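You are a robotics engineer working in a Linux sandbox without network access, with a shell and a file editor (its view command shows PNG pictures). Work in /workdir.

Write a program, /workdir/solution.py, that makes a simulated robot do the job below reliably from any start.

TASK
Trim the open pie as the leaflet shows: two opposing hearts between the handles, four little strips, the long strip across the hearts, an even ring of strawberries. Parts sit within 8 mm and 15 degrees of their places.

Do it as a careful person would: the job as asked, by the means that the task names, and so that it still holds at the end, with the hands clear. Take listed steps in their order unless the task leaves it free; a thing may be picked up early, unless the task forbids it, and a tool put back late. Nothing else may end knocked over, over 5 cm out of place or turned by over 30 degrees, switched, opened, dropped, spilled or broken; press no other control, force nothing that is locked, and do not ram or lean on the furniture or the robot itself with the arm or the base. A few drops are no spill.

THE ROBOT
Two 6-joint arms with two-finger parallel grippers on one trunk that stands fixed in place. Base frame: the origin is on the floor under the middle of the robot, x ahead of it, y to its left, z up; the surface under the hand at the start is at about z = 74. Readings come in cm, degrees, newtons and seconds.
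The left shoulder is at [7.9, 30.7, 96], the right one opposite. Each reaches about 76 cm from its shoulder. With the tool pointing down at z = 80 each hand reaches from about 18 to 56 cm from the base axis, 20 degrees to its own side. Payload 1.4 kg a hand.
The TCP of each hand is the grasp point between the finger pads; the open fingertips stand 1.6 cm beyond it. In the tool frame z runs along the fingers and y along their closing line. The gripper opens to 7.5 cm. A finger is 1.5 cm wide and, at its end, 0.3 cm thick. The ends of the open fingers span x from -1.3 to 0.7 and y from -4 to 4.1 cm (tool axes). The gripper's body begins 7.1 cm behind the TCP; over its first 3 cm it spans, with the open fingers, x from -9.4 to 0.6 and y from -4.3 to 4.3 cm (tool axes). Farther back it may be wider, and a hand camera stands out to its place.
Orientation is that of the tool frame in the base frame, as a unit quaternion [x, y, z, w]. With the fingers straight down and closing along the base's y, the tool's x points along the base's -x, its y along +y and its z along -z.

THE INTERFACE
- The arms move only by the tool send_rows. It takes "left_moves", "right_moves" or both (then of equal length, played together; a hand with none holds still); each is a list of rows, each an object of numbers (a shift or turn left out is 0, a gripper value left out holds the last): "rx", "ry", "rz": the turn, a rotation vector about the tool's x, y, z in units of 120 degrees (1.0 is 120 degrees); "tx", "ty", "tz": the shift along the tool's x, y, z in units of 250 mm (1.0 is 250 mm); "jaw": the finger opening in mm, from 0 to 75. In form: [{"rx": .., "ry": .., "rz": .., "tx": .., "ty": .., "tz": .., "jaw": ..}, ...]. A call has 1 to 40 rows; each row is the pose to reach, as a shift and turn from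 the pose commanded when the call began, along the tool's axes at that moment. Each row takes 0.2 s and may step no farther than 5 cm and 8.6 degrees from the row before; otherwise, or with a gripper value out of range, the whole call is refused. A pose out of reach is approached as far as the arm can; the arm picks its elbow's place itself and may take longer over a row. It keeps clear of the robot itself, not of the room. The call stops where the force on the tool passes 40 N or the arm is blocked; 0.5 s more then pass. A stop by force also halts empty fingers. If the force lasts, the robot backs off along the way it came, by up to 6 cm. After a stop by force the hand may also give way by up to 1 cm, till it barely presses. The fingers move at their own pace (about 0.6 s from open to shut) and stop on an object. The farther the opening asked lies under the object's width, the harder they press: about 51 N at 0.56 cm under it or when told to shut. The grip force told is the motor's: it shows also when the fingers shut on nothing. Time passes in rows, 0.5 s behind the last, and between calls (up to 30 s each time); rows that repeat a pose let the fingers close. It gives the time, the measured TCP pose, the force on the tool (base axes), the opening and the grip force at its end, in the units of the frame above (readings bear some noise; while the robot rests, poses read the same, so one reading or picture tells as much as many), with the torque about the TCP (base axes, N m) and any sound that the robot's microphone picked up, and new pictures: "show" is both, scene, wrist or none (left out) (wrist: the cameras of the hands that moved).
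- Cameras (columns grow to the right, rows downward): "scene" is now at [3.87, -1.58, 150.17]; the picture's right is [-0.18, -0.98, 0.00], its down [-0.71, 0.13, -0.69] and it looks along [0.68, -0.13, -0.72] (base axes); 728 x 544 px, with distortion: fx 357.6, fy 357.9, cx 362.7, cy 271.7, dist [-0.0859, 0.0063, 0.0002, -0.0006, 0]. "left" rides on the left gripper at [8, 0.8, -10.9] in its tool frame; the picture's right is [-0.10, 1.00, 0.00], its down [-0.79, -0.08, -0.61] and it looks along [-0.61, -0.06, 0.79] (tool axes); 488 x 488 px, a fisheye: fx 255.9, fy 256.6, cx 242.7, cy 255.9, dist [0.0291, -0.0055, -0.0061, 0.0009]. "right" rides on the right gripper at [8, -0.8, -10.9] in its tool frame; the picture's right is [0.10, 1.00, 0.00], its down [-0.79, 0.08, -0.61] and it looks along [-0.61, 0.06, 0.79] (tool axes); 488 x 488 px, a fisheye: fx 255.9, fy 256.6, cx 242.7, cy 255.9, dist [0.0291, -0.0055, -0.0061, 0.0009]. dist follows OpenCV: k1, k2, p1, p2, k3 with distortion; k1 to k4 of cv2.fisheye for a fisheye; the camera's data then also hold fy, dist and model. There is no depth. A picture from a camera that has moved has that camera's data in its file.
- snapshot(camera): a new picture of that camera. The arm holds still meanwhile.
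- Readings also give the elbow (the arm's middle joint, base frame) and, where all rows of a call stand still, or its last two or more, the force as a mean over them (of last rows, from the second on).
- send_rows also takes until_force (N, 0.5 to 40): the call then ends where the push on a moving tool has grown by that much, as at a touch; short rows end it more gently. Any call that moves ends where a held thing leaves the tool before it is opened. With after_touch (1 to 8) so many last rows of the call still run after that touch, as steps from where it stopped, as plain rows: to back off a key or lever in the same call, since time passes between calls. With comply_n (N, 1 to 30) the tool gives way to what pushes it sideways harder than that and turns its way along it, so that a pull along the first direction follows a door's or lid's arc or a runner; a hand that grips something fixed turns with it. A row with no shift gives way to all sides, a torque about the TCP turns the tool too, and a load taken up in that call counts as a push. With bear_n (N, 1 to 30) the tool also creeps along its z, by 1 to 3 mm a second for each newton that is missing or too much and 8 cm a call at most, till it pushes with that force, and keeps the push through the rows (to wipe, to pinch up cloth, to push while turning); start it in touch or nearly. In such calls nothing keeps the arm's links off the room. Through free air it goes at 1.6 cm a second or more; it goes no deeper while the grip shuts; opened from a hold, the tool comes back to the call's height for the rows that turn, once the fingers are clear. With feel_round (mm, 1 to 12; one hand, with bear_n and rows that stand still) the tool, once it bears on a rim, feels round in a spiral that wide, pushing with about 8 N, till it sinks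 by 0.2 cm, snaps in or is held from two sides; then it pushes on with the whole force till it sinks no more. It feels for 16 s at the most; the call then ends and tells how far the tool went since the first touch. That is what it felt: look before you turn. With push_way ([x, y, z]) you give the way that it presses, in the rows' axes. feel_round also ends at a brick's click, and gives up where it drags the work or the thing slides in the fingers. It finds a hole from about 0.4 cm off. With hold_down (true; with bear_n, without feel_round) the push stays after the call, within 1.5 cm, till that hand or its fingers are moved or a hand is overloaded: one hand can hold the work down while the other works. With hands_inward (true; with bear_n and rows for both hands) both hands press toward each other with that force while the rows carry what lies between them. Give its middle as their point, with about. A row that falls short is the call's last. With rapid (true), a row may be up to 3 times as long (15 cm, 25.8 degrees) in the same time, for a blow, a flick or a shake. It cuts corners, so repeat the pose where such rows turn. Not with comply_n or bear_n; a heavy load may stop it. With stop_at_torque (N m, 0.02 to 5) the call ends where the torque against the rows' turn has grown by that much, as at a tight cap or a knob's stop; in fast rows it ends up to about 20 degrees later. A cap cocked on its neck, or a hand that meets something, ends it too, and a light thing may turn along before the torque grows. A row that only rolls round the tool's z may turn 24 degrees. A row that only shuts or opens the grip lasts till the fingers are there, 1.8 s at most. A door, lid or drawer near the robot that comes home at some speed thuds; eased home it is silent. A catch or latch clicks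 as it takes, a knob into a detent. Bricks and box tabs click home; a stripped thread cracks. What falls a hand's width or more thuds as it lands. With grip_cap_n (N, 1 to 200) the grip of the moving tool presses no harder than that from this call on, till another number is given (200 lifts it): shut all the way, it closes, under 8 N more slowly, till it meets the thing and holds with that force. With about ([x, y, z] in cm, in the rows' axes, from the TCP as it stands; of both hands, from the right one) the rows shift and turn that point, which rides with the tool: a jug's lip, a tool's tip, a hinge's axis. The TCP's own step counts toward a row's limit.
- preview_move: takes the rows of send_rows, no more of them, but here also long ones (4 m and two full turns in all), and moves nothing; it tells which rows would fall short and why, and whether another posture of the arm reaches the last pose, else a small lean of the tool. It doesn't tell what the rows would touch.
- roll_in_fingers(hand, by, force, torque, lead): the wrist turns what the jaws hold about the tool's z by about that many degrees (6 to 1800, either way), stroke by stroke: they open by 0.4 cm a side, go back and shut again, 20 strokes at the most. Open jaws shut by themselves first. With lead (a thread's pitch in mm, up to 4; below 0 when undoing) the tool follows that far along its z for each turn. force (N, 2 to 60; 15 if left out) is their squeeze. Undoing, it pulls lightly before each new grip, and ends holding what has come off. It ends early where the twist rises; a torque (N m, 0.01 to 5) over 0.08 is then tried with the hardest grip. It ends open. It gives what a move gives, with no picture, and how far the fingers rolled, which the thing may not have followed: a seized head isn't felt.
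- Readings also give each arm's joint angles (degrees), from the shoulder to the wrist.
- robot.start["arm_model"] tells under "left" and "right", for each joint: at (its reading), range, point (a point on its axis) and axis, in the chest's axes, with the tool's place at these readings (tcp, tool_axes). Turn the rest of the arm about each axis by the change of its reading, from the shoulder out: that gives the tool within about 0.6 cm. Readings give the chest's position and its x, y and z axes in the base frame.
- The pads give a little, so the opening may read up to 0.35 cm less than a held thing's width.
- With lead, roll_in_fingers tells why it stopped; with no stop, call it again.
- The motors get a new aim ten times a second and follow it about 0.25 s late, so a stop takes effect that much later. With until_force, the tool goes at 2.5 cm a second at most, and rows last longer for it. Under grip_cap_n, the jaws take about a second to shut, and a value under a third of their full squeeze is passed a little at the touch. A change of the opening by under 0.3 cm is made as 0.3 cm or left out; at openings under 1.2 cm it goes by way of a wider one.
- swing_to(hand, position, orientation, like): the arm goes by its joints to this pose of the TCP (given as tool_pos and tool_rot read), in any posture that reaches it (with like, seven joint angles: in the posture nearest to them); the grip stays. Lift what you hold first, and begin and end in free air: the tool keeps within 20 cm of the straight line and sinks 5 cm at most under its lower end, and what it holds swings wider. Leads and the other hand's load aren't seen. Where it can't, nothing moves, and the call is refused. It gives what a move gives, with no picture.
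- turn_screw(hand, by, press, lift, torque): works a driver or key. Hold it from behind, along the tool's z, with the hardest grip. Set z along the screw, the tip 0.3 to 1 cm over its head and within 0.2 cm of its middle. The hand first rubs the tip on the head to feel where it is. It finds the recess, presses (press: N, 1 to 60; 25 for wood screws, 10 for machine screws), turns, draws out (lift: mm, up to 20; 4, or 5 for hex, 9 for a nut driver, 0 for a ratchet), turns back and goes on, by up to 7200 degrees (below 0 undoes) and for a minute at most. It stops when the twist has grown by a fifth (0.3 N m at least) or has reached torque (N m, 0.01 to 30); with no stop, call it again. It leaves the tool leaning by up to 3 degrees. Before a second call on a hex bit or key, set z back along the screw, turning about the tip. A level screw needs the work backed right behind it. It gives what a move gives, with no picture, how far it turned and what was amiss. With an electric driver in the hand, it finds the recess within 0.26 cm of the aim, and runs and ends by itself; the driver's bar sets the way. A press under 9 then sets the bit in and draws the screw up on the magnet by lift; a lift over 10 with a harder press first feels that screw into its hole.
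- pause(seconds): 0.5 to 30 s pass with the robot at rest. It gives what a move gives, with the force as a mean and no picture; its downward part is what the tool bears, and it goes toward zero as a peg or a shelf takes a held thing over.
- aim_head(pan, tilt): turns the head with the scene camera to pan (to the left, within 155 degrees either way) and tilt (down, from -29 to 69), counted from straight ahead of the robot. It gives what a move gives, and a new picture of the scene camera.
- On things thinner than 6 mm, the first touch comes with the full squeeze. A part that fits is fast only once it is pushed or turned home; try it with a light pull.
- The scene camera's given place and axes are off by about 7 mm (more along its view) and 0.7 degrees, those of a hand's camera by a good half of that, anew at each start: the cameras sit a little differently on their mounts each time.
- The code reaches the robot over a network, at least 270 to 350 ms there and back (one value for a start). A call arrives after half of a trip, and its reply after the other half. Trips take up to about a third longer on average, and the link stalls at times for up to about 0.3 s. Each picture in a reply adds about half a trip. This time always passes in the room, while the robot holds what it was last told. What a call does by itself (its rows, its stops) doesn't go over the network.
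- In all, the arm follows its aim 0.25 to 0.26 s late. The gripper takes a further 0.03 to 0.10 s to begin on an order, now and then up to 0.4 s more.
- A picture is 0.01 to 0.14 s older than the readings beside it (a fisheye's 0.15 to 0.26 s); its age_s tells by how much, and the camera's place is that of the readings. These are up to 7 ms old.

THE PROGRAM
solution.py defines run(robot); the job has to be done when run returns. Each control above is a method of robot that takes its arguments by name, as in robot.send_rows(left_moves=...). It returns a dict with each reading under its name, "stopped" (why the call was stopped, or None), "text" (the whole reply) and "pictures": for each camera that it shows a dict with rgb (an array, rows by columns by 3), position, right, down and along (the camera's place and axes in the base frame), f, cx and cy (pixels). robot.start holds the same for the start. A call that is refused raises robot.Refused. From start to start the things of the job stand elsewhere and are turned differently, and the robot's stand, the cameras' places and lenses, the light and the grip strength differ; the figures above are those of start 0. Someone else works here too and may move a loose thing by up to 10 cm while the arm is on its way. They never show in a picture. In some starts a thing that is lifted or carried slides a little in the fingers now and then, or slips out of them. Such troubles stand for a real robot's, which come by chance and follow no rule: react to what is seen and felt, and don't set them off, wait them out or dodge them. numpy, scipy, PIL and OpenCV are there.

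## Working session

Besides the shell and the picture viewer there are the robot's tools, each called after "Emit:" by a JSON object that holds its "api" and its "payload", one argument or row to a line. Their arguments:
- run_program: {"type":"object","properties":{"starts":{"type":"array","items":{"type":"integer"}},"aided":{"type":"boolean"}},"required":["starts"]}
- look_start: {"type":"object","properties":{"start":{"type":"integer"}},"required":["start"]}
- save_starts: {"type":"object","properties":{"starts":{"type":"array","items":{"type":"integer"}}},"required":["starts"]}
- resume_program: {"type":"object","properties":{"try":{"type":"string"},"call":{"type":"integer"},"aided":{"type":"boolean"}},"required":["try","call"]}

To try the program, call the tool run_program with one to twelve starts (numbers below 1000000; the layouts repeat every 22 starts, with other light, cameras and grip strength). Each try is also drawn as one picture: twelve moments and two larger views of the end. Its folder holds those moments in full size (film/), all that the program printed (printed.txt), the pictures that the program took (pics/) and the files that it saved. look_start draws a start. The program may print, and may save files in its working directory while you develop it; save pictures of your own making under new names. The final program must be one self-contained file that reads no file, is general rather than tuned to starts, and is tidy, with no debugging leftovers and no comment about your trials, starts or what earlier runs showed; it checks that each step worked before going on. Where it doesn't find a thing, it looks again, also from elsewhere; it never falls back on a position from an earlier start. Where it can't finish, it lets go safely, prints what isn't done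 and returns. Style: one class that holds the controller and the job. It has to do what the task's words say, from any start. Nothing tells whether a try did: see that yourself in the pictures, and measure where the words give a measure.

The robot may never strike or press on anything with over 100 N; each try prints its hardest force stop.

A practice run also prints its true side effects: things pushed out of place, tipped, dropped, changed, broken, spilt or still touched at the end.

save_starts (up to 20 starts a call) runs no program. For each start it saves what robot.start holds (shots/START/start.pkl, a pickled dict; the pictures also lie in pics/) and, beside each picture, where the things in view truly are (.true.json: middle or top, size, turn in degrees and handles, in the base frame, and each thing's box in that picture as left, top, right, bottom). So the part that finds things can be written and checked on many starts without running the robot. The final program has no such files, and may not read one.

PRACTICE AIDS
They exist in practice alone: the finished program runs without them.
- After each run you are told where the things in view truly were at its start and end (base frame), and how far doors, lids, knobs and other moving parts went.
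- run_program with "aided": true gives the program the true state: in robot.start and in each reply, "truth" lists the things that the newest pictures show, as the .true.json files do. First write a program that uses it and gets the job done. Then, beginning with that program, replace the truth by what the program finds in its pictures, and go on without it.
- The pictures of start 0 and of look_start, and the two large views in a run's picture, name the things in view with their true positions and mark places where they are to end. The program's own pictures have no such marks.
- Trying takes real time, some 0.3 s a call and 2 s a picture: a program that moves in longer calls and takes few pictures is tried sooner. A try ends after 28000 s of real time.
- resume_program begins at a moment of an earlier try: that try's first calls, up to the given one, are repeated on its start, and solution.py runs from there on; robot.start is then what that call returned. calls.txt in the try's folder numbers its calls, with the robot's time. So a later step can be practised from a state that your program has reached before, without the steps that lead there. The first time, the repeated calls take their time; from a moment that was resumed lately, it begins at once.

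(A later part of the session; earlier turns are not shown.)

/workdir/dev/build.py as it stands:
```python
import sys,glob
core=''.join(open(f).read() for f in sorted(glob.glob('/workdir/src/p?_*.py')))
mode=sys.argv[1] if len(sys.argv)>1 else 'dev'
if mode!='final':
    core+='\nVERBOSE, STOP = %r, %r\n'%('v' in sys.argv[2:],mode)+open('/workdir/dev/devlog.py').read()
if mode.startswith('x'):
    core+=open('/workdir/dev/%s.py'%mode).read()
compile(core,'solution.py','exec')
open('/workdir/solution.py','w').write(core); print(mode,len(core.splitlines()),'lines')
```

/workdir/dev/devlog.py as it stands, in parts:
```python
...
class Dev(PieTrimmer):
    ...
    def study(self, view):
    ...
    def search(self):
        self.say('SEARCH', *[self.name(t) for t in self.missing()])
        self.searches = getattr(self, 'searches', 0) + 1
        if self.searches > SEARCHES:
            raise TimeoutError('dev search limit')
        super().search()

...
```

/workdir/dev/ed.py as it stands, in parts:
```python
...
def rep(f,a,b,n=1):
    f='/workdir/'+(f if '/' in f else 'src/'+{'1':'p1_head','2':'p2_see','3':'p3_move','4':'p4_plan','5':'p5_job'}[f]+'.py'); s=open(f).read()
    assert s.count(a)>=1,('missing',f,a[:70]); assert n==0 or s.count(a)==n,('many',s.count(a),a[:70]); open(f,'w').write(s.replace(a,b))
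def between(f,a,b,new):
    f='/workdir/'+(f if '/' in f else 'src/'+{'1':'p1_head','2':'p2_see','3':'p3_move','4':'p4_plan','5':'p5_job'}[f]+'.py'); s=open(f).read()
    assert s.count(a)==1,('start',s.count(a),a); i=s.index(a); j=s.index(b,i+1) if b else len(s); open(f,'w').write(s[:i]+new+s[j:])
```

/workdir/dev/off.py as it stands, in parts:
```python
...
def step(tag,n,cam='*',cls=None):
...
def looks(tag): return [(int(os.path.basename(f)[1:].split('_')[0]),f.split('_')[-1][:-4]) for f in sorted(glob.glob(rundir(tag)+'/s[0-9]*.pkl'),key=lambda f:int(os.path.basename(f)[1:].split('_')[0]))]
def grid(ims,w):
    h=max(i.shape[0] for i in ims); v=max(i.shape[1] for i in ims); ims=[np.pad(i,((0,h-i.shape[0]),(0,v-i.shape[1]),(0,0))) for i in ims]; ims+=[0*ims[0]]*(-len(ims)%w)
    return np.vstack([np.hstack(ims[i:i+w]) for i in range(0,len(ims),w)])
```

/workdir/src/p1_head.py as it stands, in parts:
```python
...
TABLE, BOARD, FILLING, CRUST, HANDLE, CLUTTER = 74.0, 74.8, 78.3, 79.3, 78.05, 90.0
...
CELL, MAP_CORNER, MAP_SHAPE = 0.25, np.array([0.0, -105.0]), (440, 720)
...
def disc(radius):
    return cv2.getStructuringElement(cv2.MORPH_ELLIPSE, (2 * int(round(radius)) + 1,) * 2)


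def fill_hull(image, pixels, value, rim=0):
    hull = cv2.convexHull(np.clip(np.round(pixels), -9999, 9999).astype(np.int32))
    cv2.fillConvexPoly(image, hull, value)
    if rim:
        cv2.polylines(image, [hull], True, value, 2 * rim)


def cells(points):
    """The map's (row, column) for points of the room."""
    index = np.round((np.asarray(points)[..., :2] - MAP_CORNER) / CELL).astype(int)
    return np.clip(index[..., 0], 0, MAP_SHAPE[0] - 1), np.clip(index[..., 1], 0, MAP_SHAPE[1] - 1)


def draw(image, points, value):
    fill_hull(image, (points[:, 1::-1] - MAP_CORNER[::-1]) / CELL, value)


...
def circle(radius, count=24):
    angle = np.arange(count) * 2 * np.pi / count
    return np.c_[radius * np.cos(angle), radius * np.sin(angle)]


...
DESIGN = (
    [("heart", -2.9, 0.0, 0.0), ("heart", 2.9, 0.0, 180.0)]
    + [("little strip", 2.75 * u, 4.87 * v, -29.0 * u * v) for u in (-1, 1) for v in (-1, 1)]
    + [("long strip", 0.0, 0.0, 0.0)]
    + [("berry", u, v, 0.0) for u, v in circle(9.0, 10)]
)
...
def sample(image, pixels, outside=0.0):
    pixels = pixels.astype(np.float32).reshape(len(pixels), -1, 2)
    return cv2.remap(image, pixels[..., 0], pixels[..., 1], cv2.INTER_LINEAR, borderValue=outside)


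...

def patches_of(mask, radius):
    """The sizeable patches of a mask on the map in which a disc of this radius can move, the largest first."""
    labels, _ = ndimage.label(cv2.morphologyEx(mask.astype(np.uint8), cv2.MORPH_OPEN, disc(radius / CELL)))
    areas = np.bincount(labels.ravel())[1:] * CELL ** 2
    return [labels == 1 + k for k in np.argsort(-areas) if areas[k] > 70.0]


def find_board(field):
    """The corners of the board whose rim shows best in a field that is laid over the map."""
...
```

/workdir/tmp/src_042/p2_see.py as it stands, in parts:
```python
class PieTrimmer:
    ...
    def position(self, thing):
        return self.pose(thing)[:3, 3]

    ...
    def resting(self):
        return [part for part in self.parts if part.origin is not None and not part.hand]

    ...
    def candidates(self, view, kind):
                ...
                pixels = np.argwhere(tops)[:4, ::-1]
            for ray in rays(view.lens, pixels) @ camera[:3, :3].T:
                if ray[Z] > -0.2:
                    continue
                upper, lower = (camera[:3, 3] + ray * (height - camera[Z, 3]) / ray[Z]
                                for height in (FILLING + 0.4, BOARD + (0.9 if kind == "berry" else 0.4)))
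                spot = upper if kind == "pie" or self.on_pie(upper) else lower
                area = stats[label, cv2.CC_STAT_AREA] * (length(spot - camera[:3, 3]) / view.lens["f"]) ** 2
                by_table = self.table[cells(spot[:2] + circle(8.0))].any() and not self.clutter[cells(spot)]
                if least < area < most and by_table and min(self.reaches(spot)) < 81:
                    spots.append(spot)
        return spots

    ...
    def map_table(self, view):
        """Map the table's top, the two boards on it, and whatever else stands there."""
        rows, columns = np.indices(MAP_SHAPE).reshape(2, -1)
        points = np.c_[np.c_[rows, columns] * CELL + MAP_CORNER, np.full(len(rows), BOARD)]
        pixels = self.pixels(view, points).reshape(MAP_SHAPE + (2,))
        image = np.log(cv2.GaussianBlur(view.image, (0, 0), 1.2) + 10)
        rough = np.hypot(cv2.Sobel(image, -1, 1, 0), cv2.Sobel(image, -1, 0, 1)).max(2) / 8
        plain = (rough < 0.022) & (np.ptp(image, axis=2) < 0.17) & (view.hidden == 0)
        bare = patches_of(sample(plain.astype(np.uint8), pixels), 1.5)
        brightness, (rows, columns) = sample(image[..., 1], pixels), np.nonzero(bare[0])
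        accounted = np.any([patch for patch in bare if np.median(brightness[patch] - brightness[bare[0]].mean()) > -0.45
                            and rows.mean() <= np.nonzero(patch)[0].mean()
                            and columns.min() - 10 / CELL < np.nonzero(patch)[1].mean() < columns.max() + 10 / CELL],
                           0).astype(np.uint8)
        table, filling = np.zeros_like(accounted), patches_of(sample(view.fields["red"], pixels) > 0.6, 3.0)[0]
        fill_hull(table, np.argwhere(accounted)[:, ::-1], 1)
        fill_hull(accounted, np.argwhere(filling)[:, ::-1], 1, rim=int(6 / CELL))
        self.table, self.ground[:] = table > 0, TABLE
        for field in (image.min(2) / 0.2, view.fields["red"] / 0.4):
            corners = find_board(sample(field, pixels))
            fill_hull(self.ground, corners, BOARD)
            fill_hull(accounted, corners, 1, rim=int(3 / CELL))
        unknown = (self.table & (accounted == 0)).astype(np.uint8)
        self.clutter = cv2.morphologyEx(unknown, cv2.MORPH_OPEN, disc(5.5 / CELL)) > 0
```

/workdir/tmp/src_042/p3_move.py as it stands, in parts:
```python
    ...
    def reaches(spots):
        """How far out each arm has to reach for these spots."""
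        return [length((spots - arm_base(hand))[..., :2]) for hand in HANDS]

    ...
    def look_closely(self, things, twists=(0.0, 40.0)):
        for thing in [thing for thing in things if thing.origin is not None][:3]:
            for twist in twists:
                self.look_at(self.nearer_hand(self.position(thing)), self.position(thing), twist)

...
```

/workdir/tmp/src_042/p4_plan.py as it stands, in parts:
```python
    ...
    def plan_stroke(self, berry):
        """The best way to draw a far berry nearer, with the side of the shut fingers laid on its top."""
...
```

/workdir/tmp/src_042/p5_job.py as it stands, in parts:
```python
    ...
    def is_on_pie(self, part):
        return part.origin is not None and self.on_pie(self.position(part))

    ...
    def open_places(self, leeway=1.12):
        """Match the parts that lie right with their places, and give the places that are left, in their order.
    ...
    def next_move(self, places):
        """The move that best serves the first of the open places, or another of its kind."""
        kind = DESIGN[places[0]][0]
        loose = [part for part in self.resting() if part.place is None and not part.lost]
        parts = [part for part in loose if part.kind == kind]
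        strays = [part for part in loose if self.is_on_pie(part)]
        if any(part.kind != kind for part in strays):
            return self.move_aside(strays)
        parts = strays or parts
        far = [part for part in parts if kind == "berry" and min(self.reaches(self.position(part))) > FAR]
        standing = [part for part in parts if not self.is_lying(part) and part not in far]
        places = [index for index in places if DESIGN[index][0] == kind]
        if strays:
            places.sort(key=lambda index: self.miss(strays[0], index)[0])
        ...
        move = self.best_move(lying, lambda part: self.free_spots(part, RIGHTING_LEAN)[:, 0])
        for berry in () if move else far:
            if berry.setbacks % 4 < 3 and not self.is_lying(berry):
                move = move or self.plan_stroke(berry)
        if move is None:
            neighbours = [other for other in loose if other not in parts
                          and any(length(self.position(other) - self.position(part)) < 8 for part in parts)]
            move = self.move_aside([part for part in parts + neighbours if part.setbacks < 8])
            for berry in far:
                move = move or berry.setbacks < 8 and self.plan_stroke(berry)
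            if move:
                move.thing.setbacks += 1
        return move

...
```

View /workdir/tmp/m65.png

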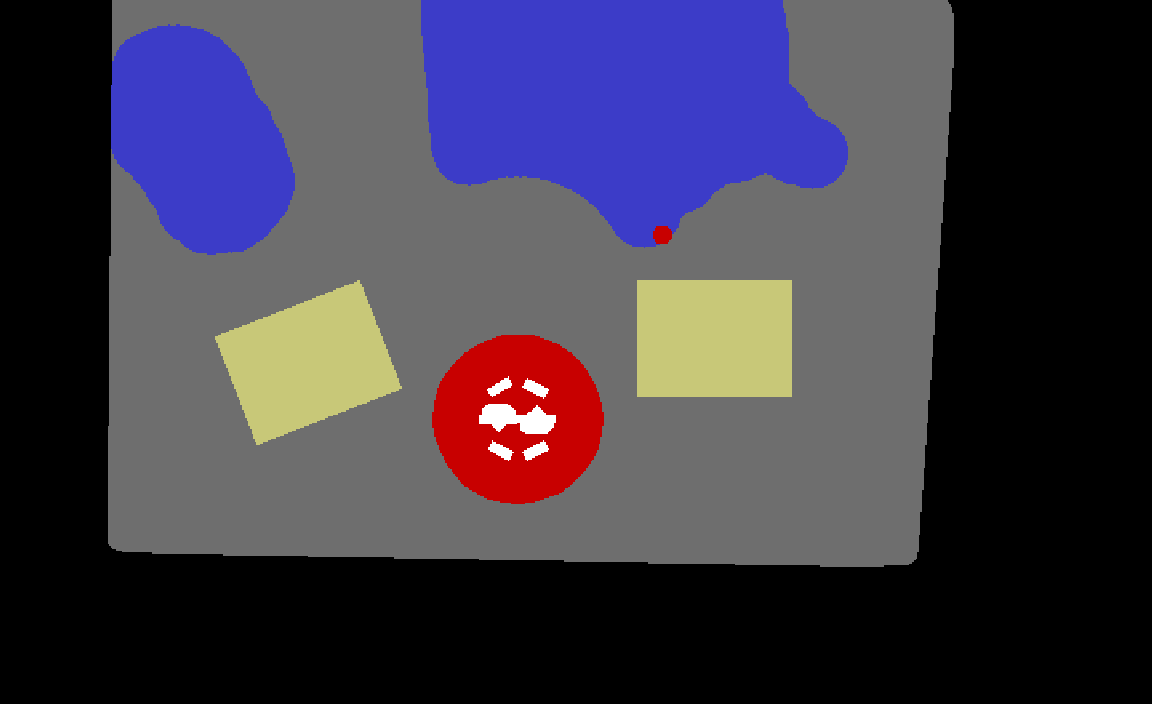

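```bash
cd /workdir; cat src/p3_move.py
```

```text
    # ---- Moving ----

    def call(self, control, **arguments):
        """Use one of the robot's controls, and keep its readings."""
        before = {hand: self.joints(hand)[0] for hand in HANDS}
        self.reading = getattr(self.robot, control)(**arguments)
        for hand, arm in self.arms.items():
            arm.lean = np.clip(arm.lean + (self.joints(hand)[0] - before[hand]) / BACKLASH, -1, 1)

    def swing(self, hand, q):
        """Go by the robot's own means. After that it is known which pose the next rows count from."""
        pose = shift(arm_base(hand)) @ forward(q)
        self.call("swing_to", hand=hand, position=pose[:3, 3].tolist(),
                  orientation=Rotation.from_matrix(pose[:3, :3]).as_quat().tolist())
        self.arms[hand].command, self.arms[hand].in_step = q, not self.reading["stopped"]

    def with_lead(self, hand, path, push):
        """What to ask of the joints so that they follow a path in spite of their friction and of a push
        that the tool is to exert. Also gives the way in which each joint moves last, if it clearly does."""
        arm, steps = self.arms[hand], np.diff(path, axis=0)
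        ways = np.sign(steps) * (abs(steps) > 0.002) * (np.ptp(path, axis=0) > 0.08)
        ways[0] = ways[1]
        levers = (forward(path[-1] + np.eye(6))[:, :3, 3] - forward(path[-1])[:3, 3]) * np.degrees(0.01)
        middle = arm.sag + levers @ push / STIFFNESS
        lead, last, asked = arm.command - path[0], np.zeros(6), []
        for q, way in zip(path[1:], ways):
            last = np.where(way == 0, last, way)
            wanted = np.where(last == 0, np.clip(lead, middle - arm.lag, middle + arm.lag), middle + last * arm.lag)
            lead = lead + np.clip(wanted - lead, -0.75, 0.75)
            asked.append(q + lead)
        return np.array(asked), last * (last * (path[-1] - path[len(path) // 2]) > 0.1)

    def send(self, paths, jaw=None, look=False, pace=1.0, pushes=None):
        """Lead the arms along paths of joint readings, easing in and out."""
        paths = {hand: np.vstack([self.joints(hand), path]) for hand, path in paths.items()}
        steps = np.array([unrigid(inverse(forward(path[:-1])) @ forward(path[1:])) for path in paths.values()])
        turns = np.array([abs(np.diff(path, axis=0)).max(1) for path in paths.values()])
        effort = np.max([length(steps[..., :3]) / 2.8, length(steps[..., 3:]) / 5.8, turns / 8.0], (0, 1)) / pace
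        run = np.r_[0, np.cumsum(effort + 1e-6)]
        legs = int(run[-1] / 20) + 1
        count = int(run[-1] / legs) + 3
        speed = np.r_[0, 0, np.minimum(np.minimum(np.arange(count), np.arange(count)[::-1]) + 1, 3), 0]
        for leg in range(legs):
            pictured = look and leg == legs - 1
            at = (leg + np.cumsum(np.r_[speed, [0] * pictured]) / speed.sum()) * run[-1] / legs
            moves, asked, ways = {}, {}, {}
            for hand, path in paths.items():
                part = np.transpose([np.interp(at, run, joint) for joint in path.T])
                asked[hand], ways[hand] = self.with_lead(hand, part, pushes[hand] if pushes else np.zeros(3))
                rows = unrigid(inverse(forward(self.arms[hand].command)) @ forward(asked[hand])) / ROW_UNITS
                grip = {} if jaw is None else {"jaw": 10.0 * jaw}
                moves[hand + "_moves"] = [dict(zip(ROW_KEYS, row.tolist()), **grip) for row in rows]
            self.call("send_rows", **moves, show="wrist" if pictured else "none")
            for hand in paths:
                self.note_arrival(hand, asked[hand][-1], ways[hand] * (pushes is None))
            if self.mishap():
                raise Trouble(self.mishap())
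        for hand in paths if look else ():
            self.study(self.make_view(hand, self.reading["pictures"][hand]))

    def mishap(self):
        return self.reading["stopped"] or "out of reach" in self.reading["text"] and "a pose was out of reach"

    def note_arrival(self, hand, asked, way):
        """Keep track of the commanded pose, and learn how far the joints trail it."""
        arm, q = self.arms[hand], self.joints(hand)
        arm.command, arm.parked = asked, False
        if self.mishap():
            arm.command, arm.in_step = q + arm.sag, False
        elif q[2] > 20:
            error = np.clip(asked - q - arm.sag - way * arm.lag, -0.4, 0.4) * (way != 0)
            arm.sag += 0.2 * error
            arm.lag = np.clip(arm.lag + 0.1 * error * way, 0.5 * FRICTION_LAG, 2.5 * FRICTION_LAG)

    def set_jaw(self, hand, opening):
        self.call("send_rows", **{hand + "_moves": [{"jaw": 10.0 * min(opening, 7.5)}] * 2}, show="none")
        self.note_arrival(hand, self.arms[hand].command, np.zeros(6))

    def feels_grip(self, hand, least):
        """Whether the fingers press with this force. Where one reading leaves a doubt, up to three are taken."""
        forces = [self.reading[hand + "_grip_force"]]
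        while len(forces) < 3 and abs(np.mean(forces) - least) < 0.3:
            self.call("pause", seconds=0.5)
            forces.append(self.reading[hand + "_grip_force"])
        return np.mean(forces) > least

    def pinch(self, hand, hold):
        """Take hold of soft food: one shortest step from just beside it, and from a little nearer if that is loose.

        Fingers that are held back from the opening asked press on, so less is asked than the step that they make.
        """
        for attempt in range(4):
            if attempt:
                self.set_jaw(hand, hold.jaw)
            self.set_jaw(hand, max(hold.width - 0.1 - 0.07 * attempt, 1.07 - 0.025 * attempt) + JAW_STEP)
            start = self.jaw(hand)
            rounded_up = start - NARROW > 0.6 * JAW_STEP
            self.set_jaw(hand, max(start - 0.72 * JAW_STEP, NARROW) if rounded_up else start - JAW_STEP + 0.03)
            self.call("pause", seconds=0.5)
            if self.feels_grip(hand, 0.5):
                return True
        return False

    def line(self, hand, pose):
        """The joints' path for a straight move to a pose."""
        start, parts = self.tool_pose(hand), np.linspace(0, 1, 9)[1:, None]
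        path = self.joints_for(hand, start @ rigid(parts * unrigid(inverse(start) @ pose)))
        swivel = path[-1, 0] - self.joints(hand)[0]
        path[:, 0] += parts[:, 0] * BACKLASH * (np.sign(swivel) - self.arms[hand].lean) * (abs(swivel) > 0.08)
        return np.clip(path, JOINT_LOW - 2, JOINT_HIGH + 2)

    def reach(self, hand, pose, **options):
        self.send({hand: self.line(hand, pose)}, pace=0.5, **options)

    def settle(self, hand, pose):
        """Go straight to a pose, and make up for what the joints fall short by."""
        for within in (0.18, 0.2, 0.25, 0.3):
            self.reach(hand, pose)
            miss = self.tool_pose(hand)[:3, 3] - pose[:3, 3]
            if length(miss) < within:
                break
        if length(miss / [0.6, 0.6, 1.0]) > 1:
            raise Trouble("the hand fell short of its aim")

    def come_down(self, hand, target, above):
        """Stop just short of a pose until the hand's camera confirms the aim, then go down to it."""
        for _ in range(3):
            self.reach(hand, backed(target(), above), look=True)
            if length(self.tool_pose(hand)[:2, 3] - backed(target(), above)[:2, 3]) < 0.4:
                break
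        self.settle(hand, target())

    def hover(self, hand, pose, **options):
        self.travel(hand, self.joints_for(hand, backed(pose, HOVER)), look=True, **options)

    def rise(self, hand, **options):
        self.reach(hand, backed(self.tool_pose(hand), HOVER), **options)

    def travel(self, hand, q, **options):
        """Go to other joint readings, in an arc that is high enough to clear what lies between."""
        arm = self.arms[hand]
        if not arm.in_step:
            with contextlib.suppress(self.robot.Refused):
                self.swing(hand, self.joints(hand))
        points = np.vstack(hand_points(max(self.jaw(hand), options.get("jaw", 0.0))))
        if arm.held:
            points = np.vstack([points, apply(arm.held.seat, SHAPES[arm.held.thing.kind])])
        heights, parts = self.heights()[-1], np.linspace(0, 1, 25)[1:, None]
        straight = self.joints(hand) + parts * (np.clip(q, JOINT_LOW, JOINT_HIGH) - self.joints(hand))
        arc = np.minimum(1.5 * np.sin(np.pi * parts), 1) * [0, -1, 0, 0, 0, 0]

        def risk(lift):
            room = clearance(apply(self.tool_pose(hand, straight + lift * arc), points), heights)
            return np.sum(np.maximum(2.0 - room, 0) ** 2) + 0.3 * lift

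        self.send({hand: straight + min((0, 2, 4, 7, 10, 14, 19, 25), key=risk) * arc}, **options)

    def park(self, hands=HANDS):
        for hand in hands:
            arm, q = self.arms[hand], PARKED * [SIDE[hand], 1, 1, 1, 1, 1]
            if self.looks == 0:
                self.swing(hand, q)
            elif not arm.parked:
                self.travel(hand, q)
            arm.parked = True

    def make_way_for(self, hand):
        self.park(other for other in HANDS if other != hand)

    # ---- Looking about ----

    def survey(self, pan, tilt):
        self.park()
        self.call("aim_head", pan=pan, tilt=tilt)
        self.spread[self.head, self.head] += (0.15 * HEAD_SPREAD) ** 2
        view = self.make_view("scene", self.reading["pictures"]["scene"])
        self.study(view)
        return view

    def look_at(self, hand, spot, twist=0.0):
        """Take a close picture of a spot from a safe height."""
        aside, tilt, distance = combinations([0, -20, 20, -45, 45], np.arange(-20, 55, 7), [10, 13, 16, 20, 25, 32, 40])
        heading = bearing(spot - arm_base(hand)) + twist + aside
        tools = shift(spot) @ hand_turn(heading, tilt) @ shift(np.c_[0 * tilt - 1.5, 0 * tilt, -distance])
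        costs = self.awkwardness(hand, tools) + distance / 8 + abs(aside) / 40
        costs[clearance(apply(tools, np.vstack(hand_points(4.0))), np.maximum(self.heights()[-1], CRUST)) < 4] = np.inf
        if np.isfinite(costs.min()):
            self.make_way_for(hand)
            self.travel(hand, self.joints_for(hand, tools[np.argmin(costs)]), jaw=5.0, look=True)

    @staticmethod
    def reaches(spots):
        """How far out each arm has to reach for these spots."""
        return [length((spots - arm_base(hand))[..., :2]) for hand in HANDS]

    def nearer_hand(self, spot):
        return HANDS[np.argmin(self.reaches(spot))]

    def look_closely(self, things, twists=(0.0, 40.0)):
        for thing in [thing for thing in things if thing.origin is not None][:3]:
            for twist in twists:
                self.look_at(self.nearer_hand(self.position(thing)), self.position(thing), twist)

    def missing(self):
        return [thing for thing in (self.pie, *self.parts) if thing.lost]

    def search(self):
        """Seek the lost things: where they were last, then from the head, then all over the table."""
        self.look_closely(self.missing(), twists=[0.0])
        for aim in HEAD_AIMS:
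            if self.missing():
                self.survey(*aim)
        for thing in self.missing():
            thing.sought = True
        self.look_closely(self.missing(), twists=[45.0, -45.0])
        for y, x in zip(*combinations(np.arange(-70.0, 45.0, 22.0), [40.0, 62.0])):
            spot = np.array([x, y, BOARD])
            if self.missing() and self.table[cells(spot)]:
                self.look_at(self.nearer_hand(spot), spot)

    def keep_track(self):
        """Whatever has gone missing may now be in the way, so it is sought at once."""
        if not all(thing.sought for thing in self.missing()):
            self.search()

    def get_bearings(self):
        """Map the table, and let each hand's camera see the things from several sides to learn its errors."""
        self.park()
        self.call("aim_head", pan=HEAD_AIMS[0][0], tilt=HEAD_AIMS[0][1])
        view = self.make_view("scene", self.reading["pictures"]["scene"])
        self.map_table(view)
        self.study(view)
        if self.pie.lost:
            self.search()
        if self.pie.lost:
            raise Trouble("the pie was not found")
        for hand in HANDS:
            spots = [self.position(self.pie) + [0, 0, FILLING - TABLE]]
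            others = [self.position(part) for part in self.resting() if self.nearer_hand(self.position(part)) == hand]
            for twist in (0.0, 45.0, -45.0, 0.0, 30.0):
                self.look_at(hand, spots[-1], twist)
                spots.append(max(others + spots[:1], key=lambda spot: length(spot - np.array(spots)).min()))
        self.map_table(self.survey(*HEAD_AIMS[0]))
```

```bash
cd /workdir; cat > tmp/d65b.py <<'E'
import sys; sys.path.insert(0,'/workdir/dev')
from off import *
ims=[]
for n in (3,18):
    c,v=step('042_start65',n,'scene')
    if n>3: c.study(v)
    c.map_table(v)
    rows, columns = np.indices(MAP_SHAPE).reshape(2, -1)
    points = np.c_[np.c_[rows, columns] * CELL + MAP_CORNER, np.full(len(rows), BOARD)]
    pixels = c.pixels(v, points).reshape(MAP_SHAPE + (2,))
    top=sample(v.lens['rgb'].astype(np.float32),pixels)*1.4
    image = np.log(cv2.GaussianBlur(v.image, (0, 0), 1.2) + 10)
    rough = np.hypot(cv2.Sobel(image, -1, 1, 0), cv2.Sobel(image, -1, 0, 1)).max(2) / 8
    plain = (rough < 0.022) & (np.ptp(image, axis=2) < 0.17) & (v.hidden == 0)
    P=sample(plain.astype(np.uint8),pixels)>0
    b=top.copy(); b[~P]*=[1,.4,1]
    e=cv2.morphologyEx(c.clutter.astype(np.uint8),cv2.MORPH_GRADIENT,disc(1))>0
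    top[e]=(0,0,255); b[e]=(0,0,255)
    ims+=[top[::-1,::-1][:340],b[::-1,::-1][:340]]
cv2.imwrite('tmp/m65.png',np.clip(grid(ims,2),0,255).astype(np.uint8)[:,:,::-1])
E
python tmp/d65b.py; ls runs | wc -l; ls runs | sed 's/_.*//' | uniq -c | tr '\n' ' '
```

```text
226
      1 002       1 004       1 005       1 006       1 007       1 008       1 009       1 010       3 011       1 012       1 013       2 014       2 015       4 016       4 017       6 018       8 019       8 020       8 021       8 022      12 023       6 024      12 025      12 026       6 027       5 028      12 029       5 030       6 031       6 032       2 033       3 034       6 035      12 036       8 037      12 038       8 039       6 040      12 041      12 042 
```

View /workdir/tmp/m65.png

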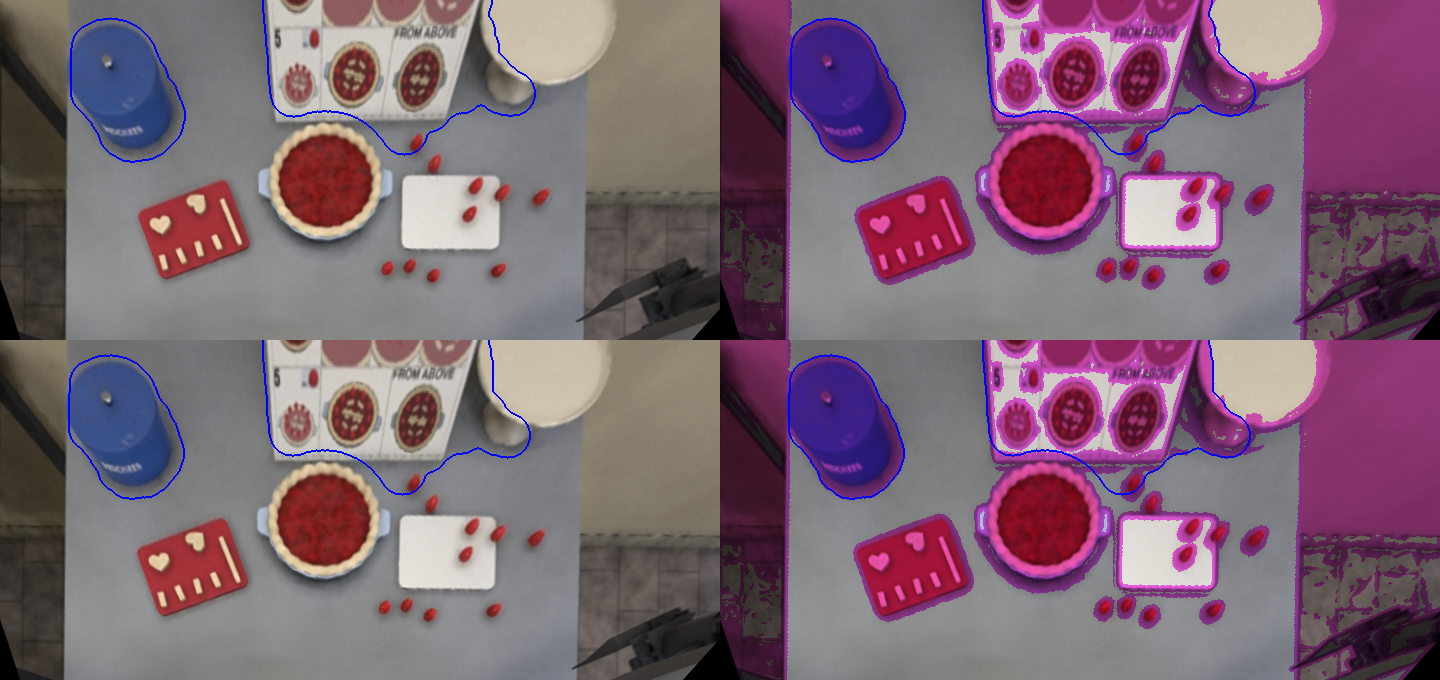

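```bash
cd /workdir; cat > tmp/cl1.py <<'E'
import sys; sys.path.insert(0,'/workdir/dev')
from off import *
from multiprocessing import Pool
def one(d):
    tag=os.path.basename(d)
    try:
        S=[l for l in looks(tag) if l[1]=='scene']
        if len(S)<2 or S[1][0]>30: return None
        c,v=step(tag,S[1][0],'scene'); c.study(v); c.map_table(v)
    except Exception as e: return None
    D=CELL*(ndimage.distance_transform_edt(~c.clutter)-ndimage.distance_transform_edt(c.clutter))
    ds=sorted((D[cells(c.position(p))],p.kind) for p in c.resting() if not p.lost)
    return tag,len(ds),[round(float(x[0]),1) for x in ds[:2]]
if __name__=='__main__':
    R=[r for r in Pool(8).map(one,[d for d in sorted(glob.glob('runs/*')) if int(d[5:8])>=25]) if r]
    print(len(R)); 
    for r in sorted(R,key=lambda r:r[2][0])[:16]: print(r)
    print([r for r in R if r[1]<17])
E
nproc; python tmp/cl1.py
```

```text
2
135
('037_start1', 17, [2.5, 7.2])
('042_start66', 17, [2.5, 9.9])
('026_start1', 17, [2.8, 7.8])
('027_start0', 17, [2.8, 7.5])
('029_start0', 17, [2.8, 8.8])
('029_start1', 17, [2.8, 7.5])
('036_start0', 17, [2.8, 8.5])
('036_start1', 17, [2.8, 7.8])
('038_start0', 17, [2.8, 8.5])
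('039_start1', 17, [2.8, 7.5])
('040_start0', 17, [2.8, 8.5])
('041_start1', 17, [2.8, 7.5])
('025_start0', 17, [3.0, 8.8])
('026_start0', 17, [3.0, 8.8])
('028_start0', 17, [3.0, 8.6])
('039_start0', 17, [3.0, 8.3])
[('025_start5', 11, [16.9, 24.2]), ('028_start5', 11, [16.9, 24.2]), ('029_start5', 11, [16.9, 24.2]), ('029_start8', 16, [14.2, 17.2]), ('031_start5', 11, [16.9, 24.3]), ('031_start8', 16, [14.2, 17.2]), ('032_start5', 11, [16.9, 24.2]), ('032_start8', 16, [14.2, 17.2]), ('035_start5', 11, [16.9, 24.2]), ('035_start8', 16, [13.9, 17.1]), ('036_start5', 11, [16.9, 24.2]), ('036_start8', 16, [13.9, 17.1]), ('037_start8', 16, [13.9, 17.2]), ('041_start8', 16, [13.9, 17.1]), ('042_start65', 16, [5.7, 15.5])]
```

```bash
cd /workdir; cat > tmp/cl2.py <<'E'
import sys; sys.path.insert(0,'/workdir/dev')
from off import *
from multiprocessing import Pool
def newmap(self, view, lo, hi, rad):
        rows, columns = np.indices(MAP_SHAPE).reshape(2, -1)
        points = np.c_[np.c_[rows, columns] * CELL + MAP_CORNER, np.full(len(rows), BOARD)]
        pixels = self.pixels(view, points).reshape(MAP_SHAPE + (2,))
        image = np.log(cv2.GaussianBlur(view.image, (0, 0), 1.2) + 10)
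        rough = np.hypot(cv2.Sobel(image, -1, 1, 0), cv2.Sobel(image, -1, 0, 1)).max(2) / 8
        plain = (rough < 0.022) & (np.ptp(image, axis=2) < 0.17) & (view.hidden == 0)
        plain=sample(plain.astype(np.uint8), pixels)
        bare = patches_of(plain, 1.5)
        brightness, (rows, columns) = sample(image[..., 1], pixels), np.nonzero(bare[0])
        accounted = np.any([patch for patch in bare if np.median(brightness[patch] - brightness[bare[0]].mean()) > -0.45
                            and rows.mean() <= np.nonzero(patch)[0].mean()
                            and columns.min() - 10 / CELL < np.nonzero(patch)[1].mean() < columns.max() + 10 / CELL],
                           0).astype(np.uint8)
        table, filling = np.zeros_like(accounted), patches_of(sample(view.fields["red"], pixels) > 0.6, 3.0)[0]
        fill_hull(table, np.argwhere(accounted)[:, ::-1], 1)
        fill_hull(accounted, np.argwhere(filling)[:, ::-1], 1, rim=int(6 / CELL))
        for field in (image.min(2) / 0.2, view.fields["red"] / 0.4):
            corners = find_board(sample(field, pixels))
            fill_hull(accounted, corners, 1, rim=int(3 / CELL))
        d=brightness-brightness[bare[0]].mean()
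        gaps=cv2.morphologyEx(plain*((d>lo)&(d<hi)),cv2.MORPH_OPEN,disc(rad/CELL))
        unknown = ((table>0) & (accounted == 0)&(gaps==0)).astype(np.uint8)
        top=sample(view.lens['rgb'].astype(np.float32),pixels)*1.4
        return cv2.morphologyEx(unknown, cv2.MORPH_OPEN, disc(5.5 / CELL)) > 0, top,gaps
def one(d):
    tag=os.path.basename(d)
    try:
        S=[l for l in looks(tag) if l[1]=='scene']
        c,v=step(tag,S[0][0],'scene'); c.map_table(v)
    except Exception as e: return None
    N,top,gaps=newmap(c,v,-0.3,0.15,1.0)
    lostarea=(c.clutter&~N)[:int(88/CELL)].sum()*CELL**2
    top[gaps>0]*=[1,1.15,1]
    for m,col in ((c.clutter,(0,0,255)),(N,(255,255,0))):
        top[cv2.morphologyEx(m.astype(np.uint8),cv2.MORPH_GRADIENT,disc(1))>0]=col
    return tag,lostarea,np.clip(top[::-1,::-1][20:260,40:680],0,255).astype(np.uint8)
if __name__=='__main__':
    seen={}
    for d in sorted(glob.glob('runs/*')):
        if os.path.exists(d+'/s003_scene.pkl') and int(d[5:8])>=25: seen[d.split('start')[1]]=d
    R=[r for r in Pool(2).map(one,list(seen.values())) if r]
    R.sort(key=lambda r:-r[1]); print([(r[0],round(r[1])) for r in R])
    cv2.imwrite('tmp/m65.png',grid([r[2] for r in R[:10]],2)[:,:,::-1])
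E
python tmp/cl2.py
```

```text
[('038_start20', 132), ('041_start3', 119), ('042_start70', 111), ('038_start18', 110), ('041_start38', 104), ('041_start8', 101), ('040_start16', 88), ('042_start65', 87), ('038_start12', 85), ('039_start13', 68), ('038_start17', 66), ('038_start19', 56), ('042_start64', 45), ('041_start5', 38), ('038_start14', 35), ('042_start58', 26), ('025_start31', 23), ('042_start57', 23), ('041_start1', 22), ('038_start4', 21), ('040_start0', 20), ('041_start27', 19), ('038_start21', 17), ('041_start11', 15), ('042_start66', 14), ('041_start9', 12), ('042_start60', 11), ('038_start15', 10), ('041_start6', 9), ('042_start61', 8), ('041_start2', 6), ('042_start59', 6), ('041_start7', 5), ('042_start62', 5), ('042_start63', 5), ('042_start56', 4), ('041_start10', 3)]
```

View /workdir/tmp/m65.png

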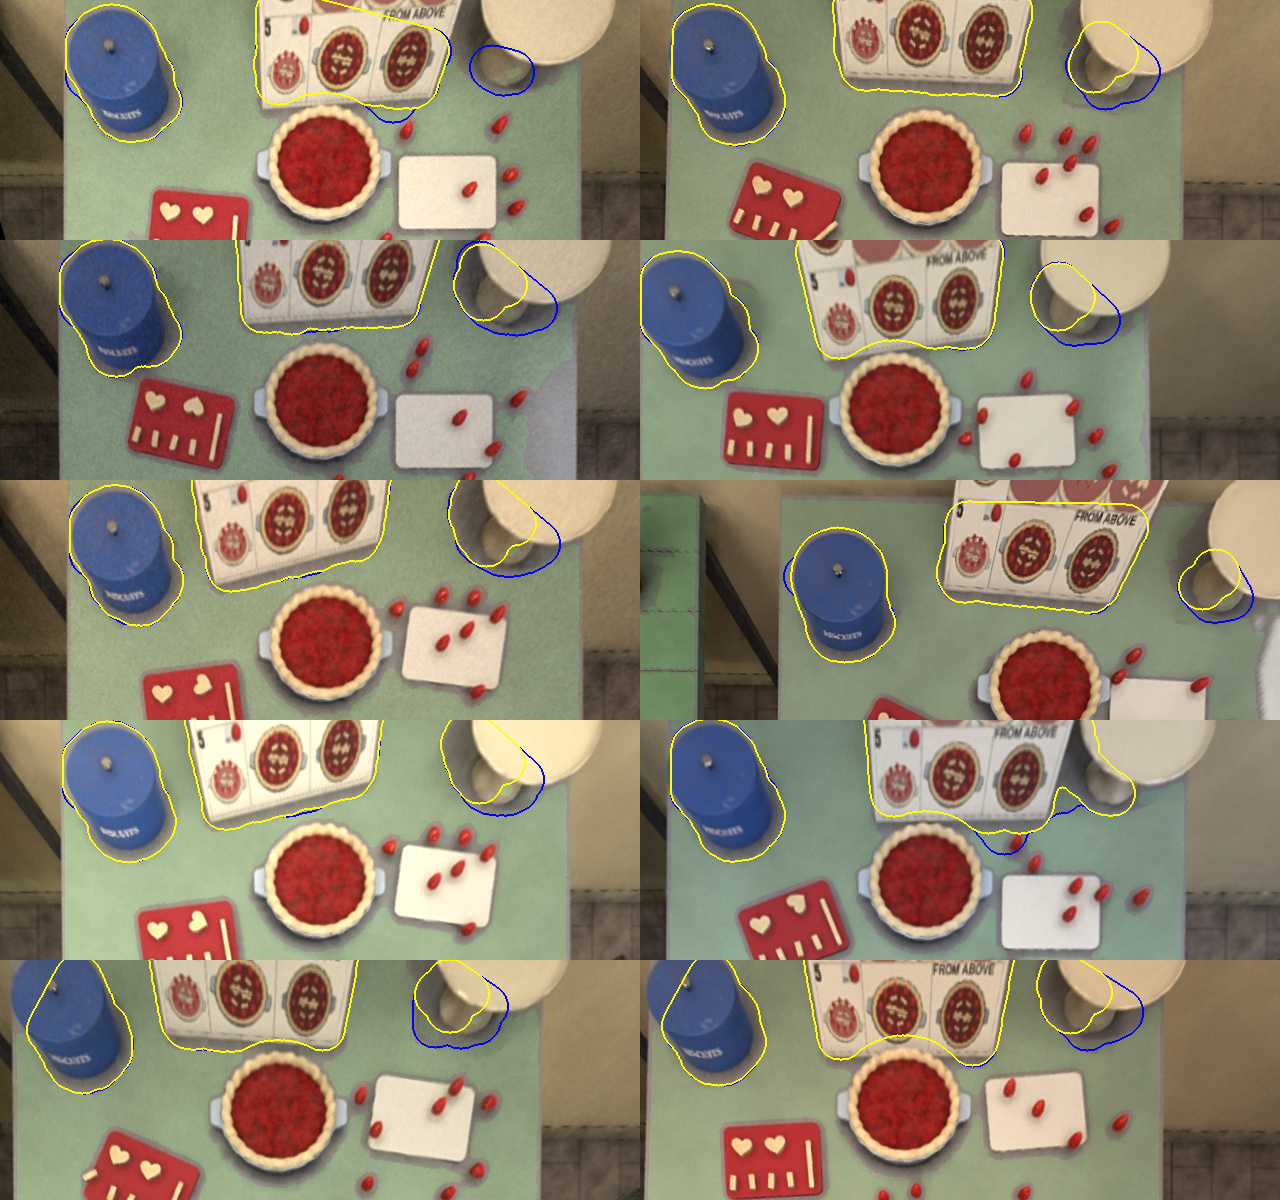

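```bash
cd /workdir; python - <<'E'
s=open('tmp/cl2.py').read()
s=s.replace("""        d=brightness-brightness[bare[0]].mean()
        gaps=cv2.morphologyEx(plain*((d>lo)&(d<hi)),cv2.MORPH_OPEN,disc(rad/CELL))""","""        C=sample(image,pixels); d=C-C[bare[0]].mean(0)
        gaps=cv2.morphologyEx(plain*((d[...,1]>lo)&(d[...,1]<hi)&(np.ptp(d,axis=2)<0.09)),cv2.MORPH_OPEN,disc(rad/CELL))""")
open('tmp/cl2.py','w').write(s)
E
python tmp/cl2.py
```

```text
[('042_start65', 87), ('038_start20', 48), ('042_start64', 45), ('041_start5', 38), ('038_start14', 35), ('038_start12', 34), ('042_start58', 26), ('025_start31', 23), ('042_start57', 23), ('041_start1', 22), ('038_start4', 21), ('040_start16', 20), ('040_start0', 20), ('041_start27', 19), ('041_start8', 19), ('038_start21', 17), ('041_start38', 16), ('041_start11', 15), ('041_start3', 15), ('042_start70', 14), ('042_start66', 14), ('041_start9', 12), ('039_start13', 12), ('042_start60', 11), ('038_start15', 10), ('041_start6', 9), ('042_start61', 8), ('038_start17', 8), ('038_start19', 7), ('038_start18', 6), ('041_start2', 6), ('042_start59', 6), ('041_start7', 5), ('042_start62', 5), ('042_start63', 5), ('042_start56', 4), ('041_start10', 3)]
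```

View /workdir/tmp/m65.png

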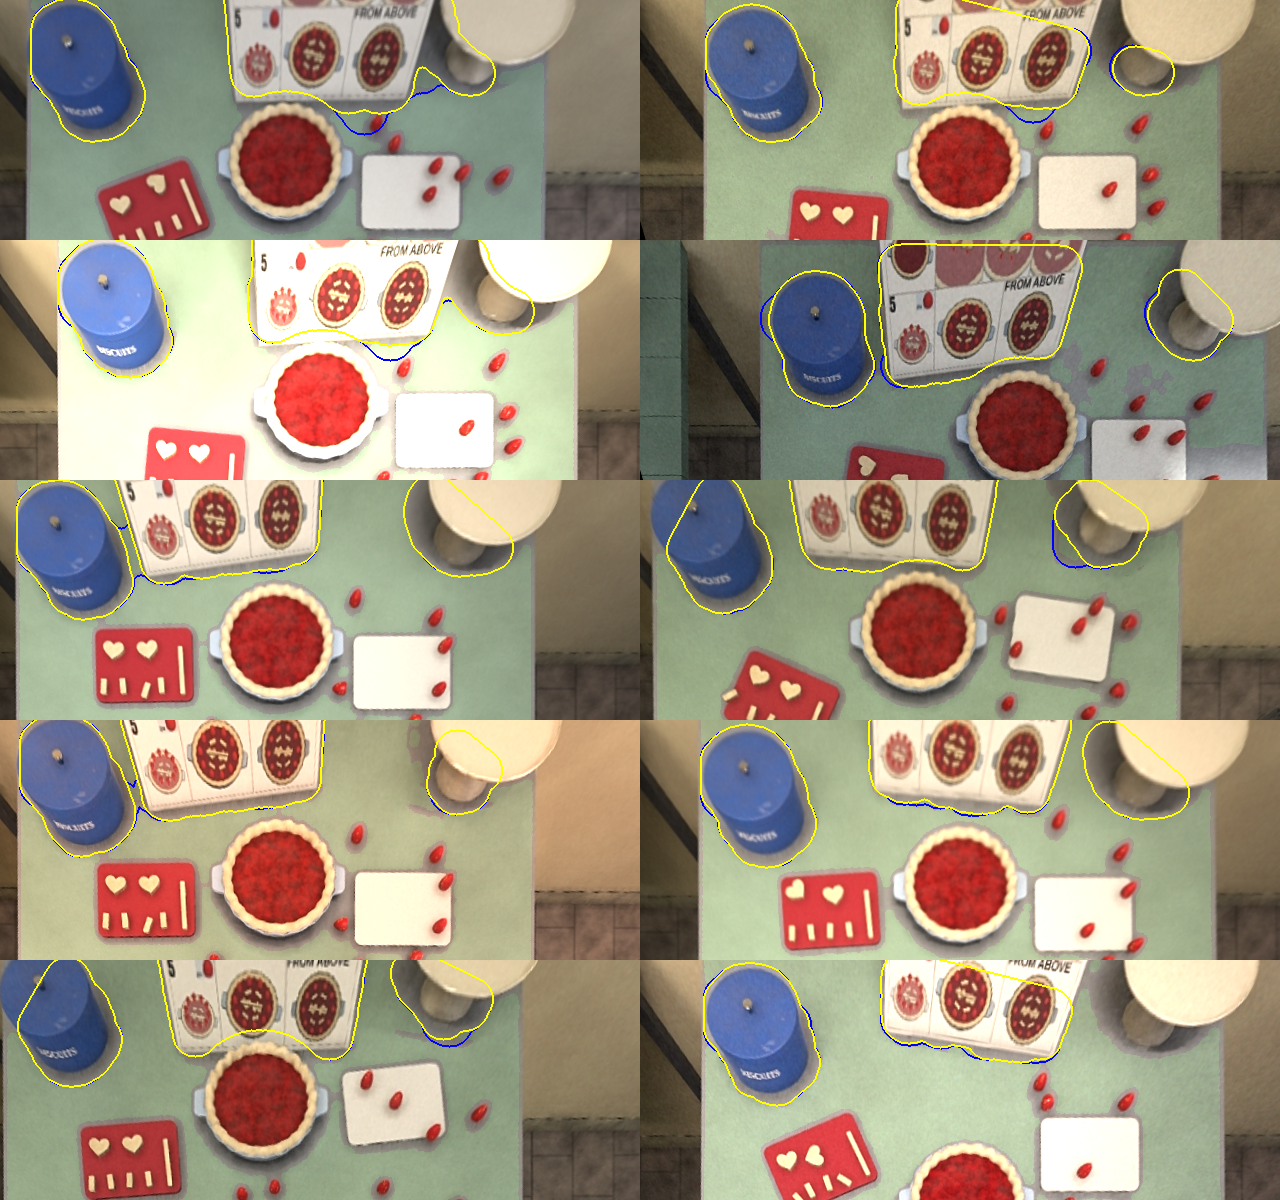

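```bash
cd /workdir; python - <<'E'
import sys; sys.path.insert(0,'dev')
from ed import *
between('2','''        bare = patches_of(sample(plain.astype(np.uint8), pixels), 1.5)''','''        table, filling = np.zeros_like(accounted)''','''        plain, colours = sample(plain.astype(np.uint8), pixels), sample(image, pixels)
        bare = patches_of(plain, 1.5)
        colours, (rows, columns) = colours - colours[bare[0]].mean(0), np.nonzero(bare[0])
        accounted = np.any([patch for patch in bare if np.median(colours[patch, 1]) > -0.45
                            and rows.mean() <= np.nonzero(patch)[0].mean()
                            and columns.min() - 10 / CELL < np.nonzero(patch)[1].mean() < columns.max() + 10 / CELL],
                           0).astype(np.uint8)
''')
E
sed -n '/def map_table/,$p' src/p2_see.py; cat dev/ed.py
```

```text
    def map_table(self, view):
        """Map the table's top, the two boards on it, and whatever else stands there."""
        rows, columns = np.indices(MAP_SHAPE).reshape(2, -1)
        points = np.c_[np.c_[rows, columns] * CELL + MAP_CORNER, np.full(len(rows), BOARD)]
        pixels = self.pixels(view, points).reshape(MAP_SHAPE + (2,))
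        image = np.log(cv2.GaussianBlur(view.image, (0, 0), 1.2) + 10)
        rough = np.hypot(cv2.Sobel(image, -1, 1, 0), cv2.Sobel(image, -1, 0, 1)).max(2) / 8
        plain = (rough < 0.022) & (np.ptp(image, axis=2) < 0.17) & (view.hidden == 0)
        plain, colours = sample(plain.astype(np.uint8), pixels), sample(image, pixels)
        bare = patches_of(plain, 1.5)
        colours, (rows, columns) = colours - colours[bare[0]].mean(0), np.nonzero(bare[0])
        accounted = np.any([patch for patch in bare if np.median(colours[patch, 1]) > -0.45
                            and rows.mean() <= np.nonzero(patch)[0].mean()
                            and columns.min() - 10 / CELL < np.nonzero(patch)[1].mean() < columns.max() + 10 / CELL],
                           0).astype(np.uint8)
        table, filling = np.zeros_like(accounted), patches_of(sample(view.fields["red"], pixels) > 0.6, 3.0)[0]
        fill_hull(table, np.argwhere(accounted)[:, ::-1], 1)
        fill_hull(accounted, np.argwhere(filling)[:, ::-1], 1, rim=int(6 / CELL))
        self.table, self.ground[:] = table > 0, TABLE
        for field in (image.min(2) / 0.2, view.fields["red"] / 0.4):
            corners = find_board(sample(field, pixels))
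            fill_hull(self.ground, corners, BOARD)
            fill_hull(accounted, corners, 1, rim=int(3 / CELL))
        unknown = (self.table & (accounted == 0)).astype(np.uint8)
        self.clutter = cv2.morphologyEx(unknown, cv2.MORPH_OPEN, disc(5.5 / CELL)) > 0
import sys
def rep(f,a,b,n=1):
    f='/workdir/'+(f if '/' in f else 'src/'+{'1':'p1_head','2':'p2_see','3':'p3_move','4':'p4_plan','5':'p5_job'}[f]+'.py'); s=open(f).read()
    assert s.count(a)>=1,('missing',f,a[:70]); assert n==0 or s.count(a)==n,('many',s.count(a),a[:70]); open(f,'w').write(s.replace(a,b))
def between(f,a,b,new):
    f='/workdir/'+(f if '/' in f else 'src/'+{'1':'p1_head','2':'p2_see','3':'p3_move','4':'p4_plan','5':'p5_job'}[f]+'.py'); s=open(f).read()
    assert s.count(a)==1,('start',s.count(a),a); i=s.index(a); j=s.index(b,i+1) if b else len(s); open(f,'w').write(s[:i]+new+s[j:])
```

```bash
cd /workdir; python - <<'E'
import sys; sys.path.insert(0,'dev')
from ed import *
rep('2','''        unknown = (self.table & (accounted == 0)).astype(np.uint8)
        self.clutter = cv2.morphologyEx(unknown, cv2.MORPH_OPEN, disc(5.5 / CELL)) > 0
''','''        like_table = (colours[..., 1] > -0.3) & (colours[..., 1] < 0.15) & (np.ptp(colours, axis=2) < 0.09)
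        gaps = opened((plain > 0) & like_table, 1.0)
        self.clutter = opened(self.table & ~gaps & (accounted == 0), 5.5)

    def unclutter(self, parts):
        """Where a part stands, nothing else does: what is mapped right around it is its own image, or shadow."""
        clutter = self.clutter.astype(np.uint8)
        for part in parts:
            if not part.lost:
                draw(clutter, self.position(part)[:2] + circle(4.0), 0)
        self.clutter = opened(clutter, 5.5)
''')
rep('1','''def patches_of(mask, radius):
    """The sizeable patches of a mask on the map in which a disc of this radius can move, the largest first."""
    labels, _ = ndimage.label(cv2.morphologyEx(mask.astype(np.uint8), cv2.MORPH_OPEN, disc(radius / CELL)))
''','''def opened(mask, radius):
    """The part of a mask on the map in which a disc of this radius can move."""
    return cv2.morphologyEx(mask.astype(np.uint8), cv2.MORPH_OPEN, disc(radius / CELL)) > 0


def patches_of(mask, radius):
    """The sizeable patches of an opened mask, the largest first."""
    labels, _ = ndimage.label(opened(mask, radius))
''')
rep('2','''                by_table = self.table[cells(spot[:2] + circle(8.0))].any() and not self.clutter[cells(spot)]
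                if least < area < most and by_table and min(self.reaches(spot)) < 81:
''','''                by_table = self.table[cells(spot[:2] + circle(8.0))].any()
                in_clutter = self.clutter[cells(spot[:2] + circle(1.5))].all()
                if least < area < most and by_table and not in_clutter and min(self.reaches(spot)) < 81:
''')
rep('5','''                kind = DESIGN[places[0]][0]
                self.look_closely([part for part in self.resting() if part.kind == kind and part.place is None])
                self.search()
''','''                stuck = [part for part in self.resting() if part.kind == DESIGN[places[0]][0] and part.place is None]
                self.look_closely(stuck)
                self.unclutter(stuck)
                self.search()
''')
rep('5','''            for berry in far:
                move = move or berry.setbacks < 8 and self.plan_stroke(berry)
''','''            for berry in parts if kind == "berry" and not strays else ():
                move = move or berry.setbacks < 8 and self.plan_stroke(berry)
''')
E
cat > tmp/d65.py <<'E'
import sys; sys.path.insert(0,'/workdir/dev')
from off import *
c0,v0=step('042_start65',18,'scene'); c0.study(v0); c0.map_table(v0)
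for mode in ('old','unclutter','new'):
    c,v=step('042_start65',381,'right')
    b=[p for p in c.parts if p.kind=='berry' and not c.is_on_pie(p)][0]
    if mode=='new': c.clutter=c0.clutter
    if mode=='unclutter': c.unclutter([b])
    D=CELL*ndimage.distance_transform_edt(~c.clutter)
    m=c.next_move(c.open_places())
    print(mode,D[cells(c.position(b))],m and (m.hand,m.hold and (m.cost,m.goal[:3,3])), c.plan_stroke(b) is not None)
E
python tmp/d65.py
```

```text
old 0.0 None False
unclutter 4.031128874149275 ('right', (np.float64(7.801049363101231), array([35.89, -3.27, 80.  ]))) True
new 3.1622776601683795 ('right', (np.float64(6.558019791887957), array([35.89, -3.27, 80.  ]))) True
```

```bash
cd /workdir; python dev/build.py dev; awk 'length>120' src/*.py | wc -l; rm -rf tmp/src_043; cp -r src tmp/src_043; df -h /workdir | tail -1
```

```text
dev 1863 lines
0
/dev/vda        252G   13G   69G  16% /
```

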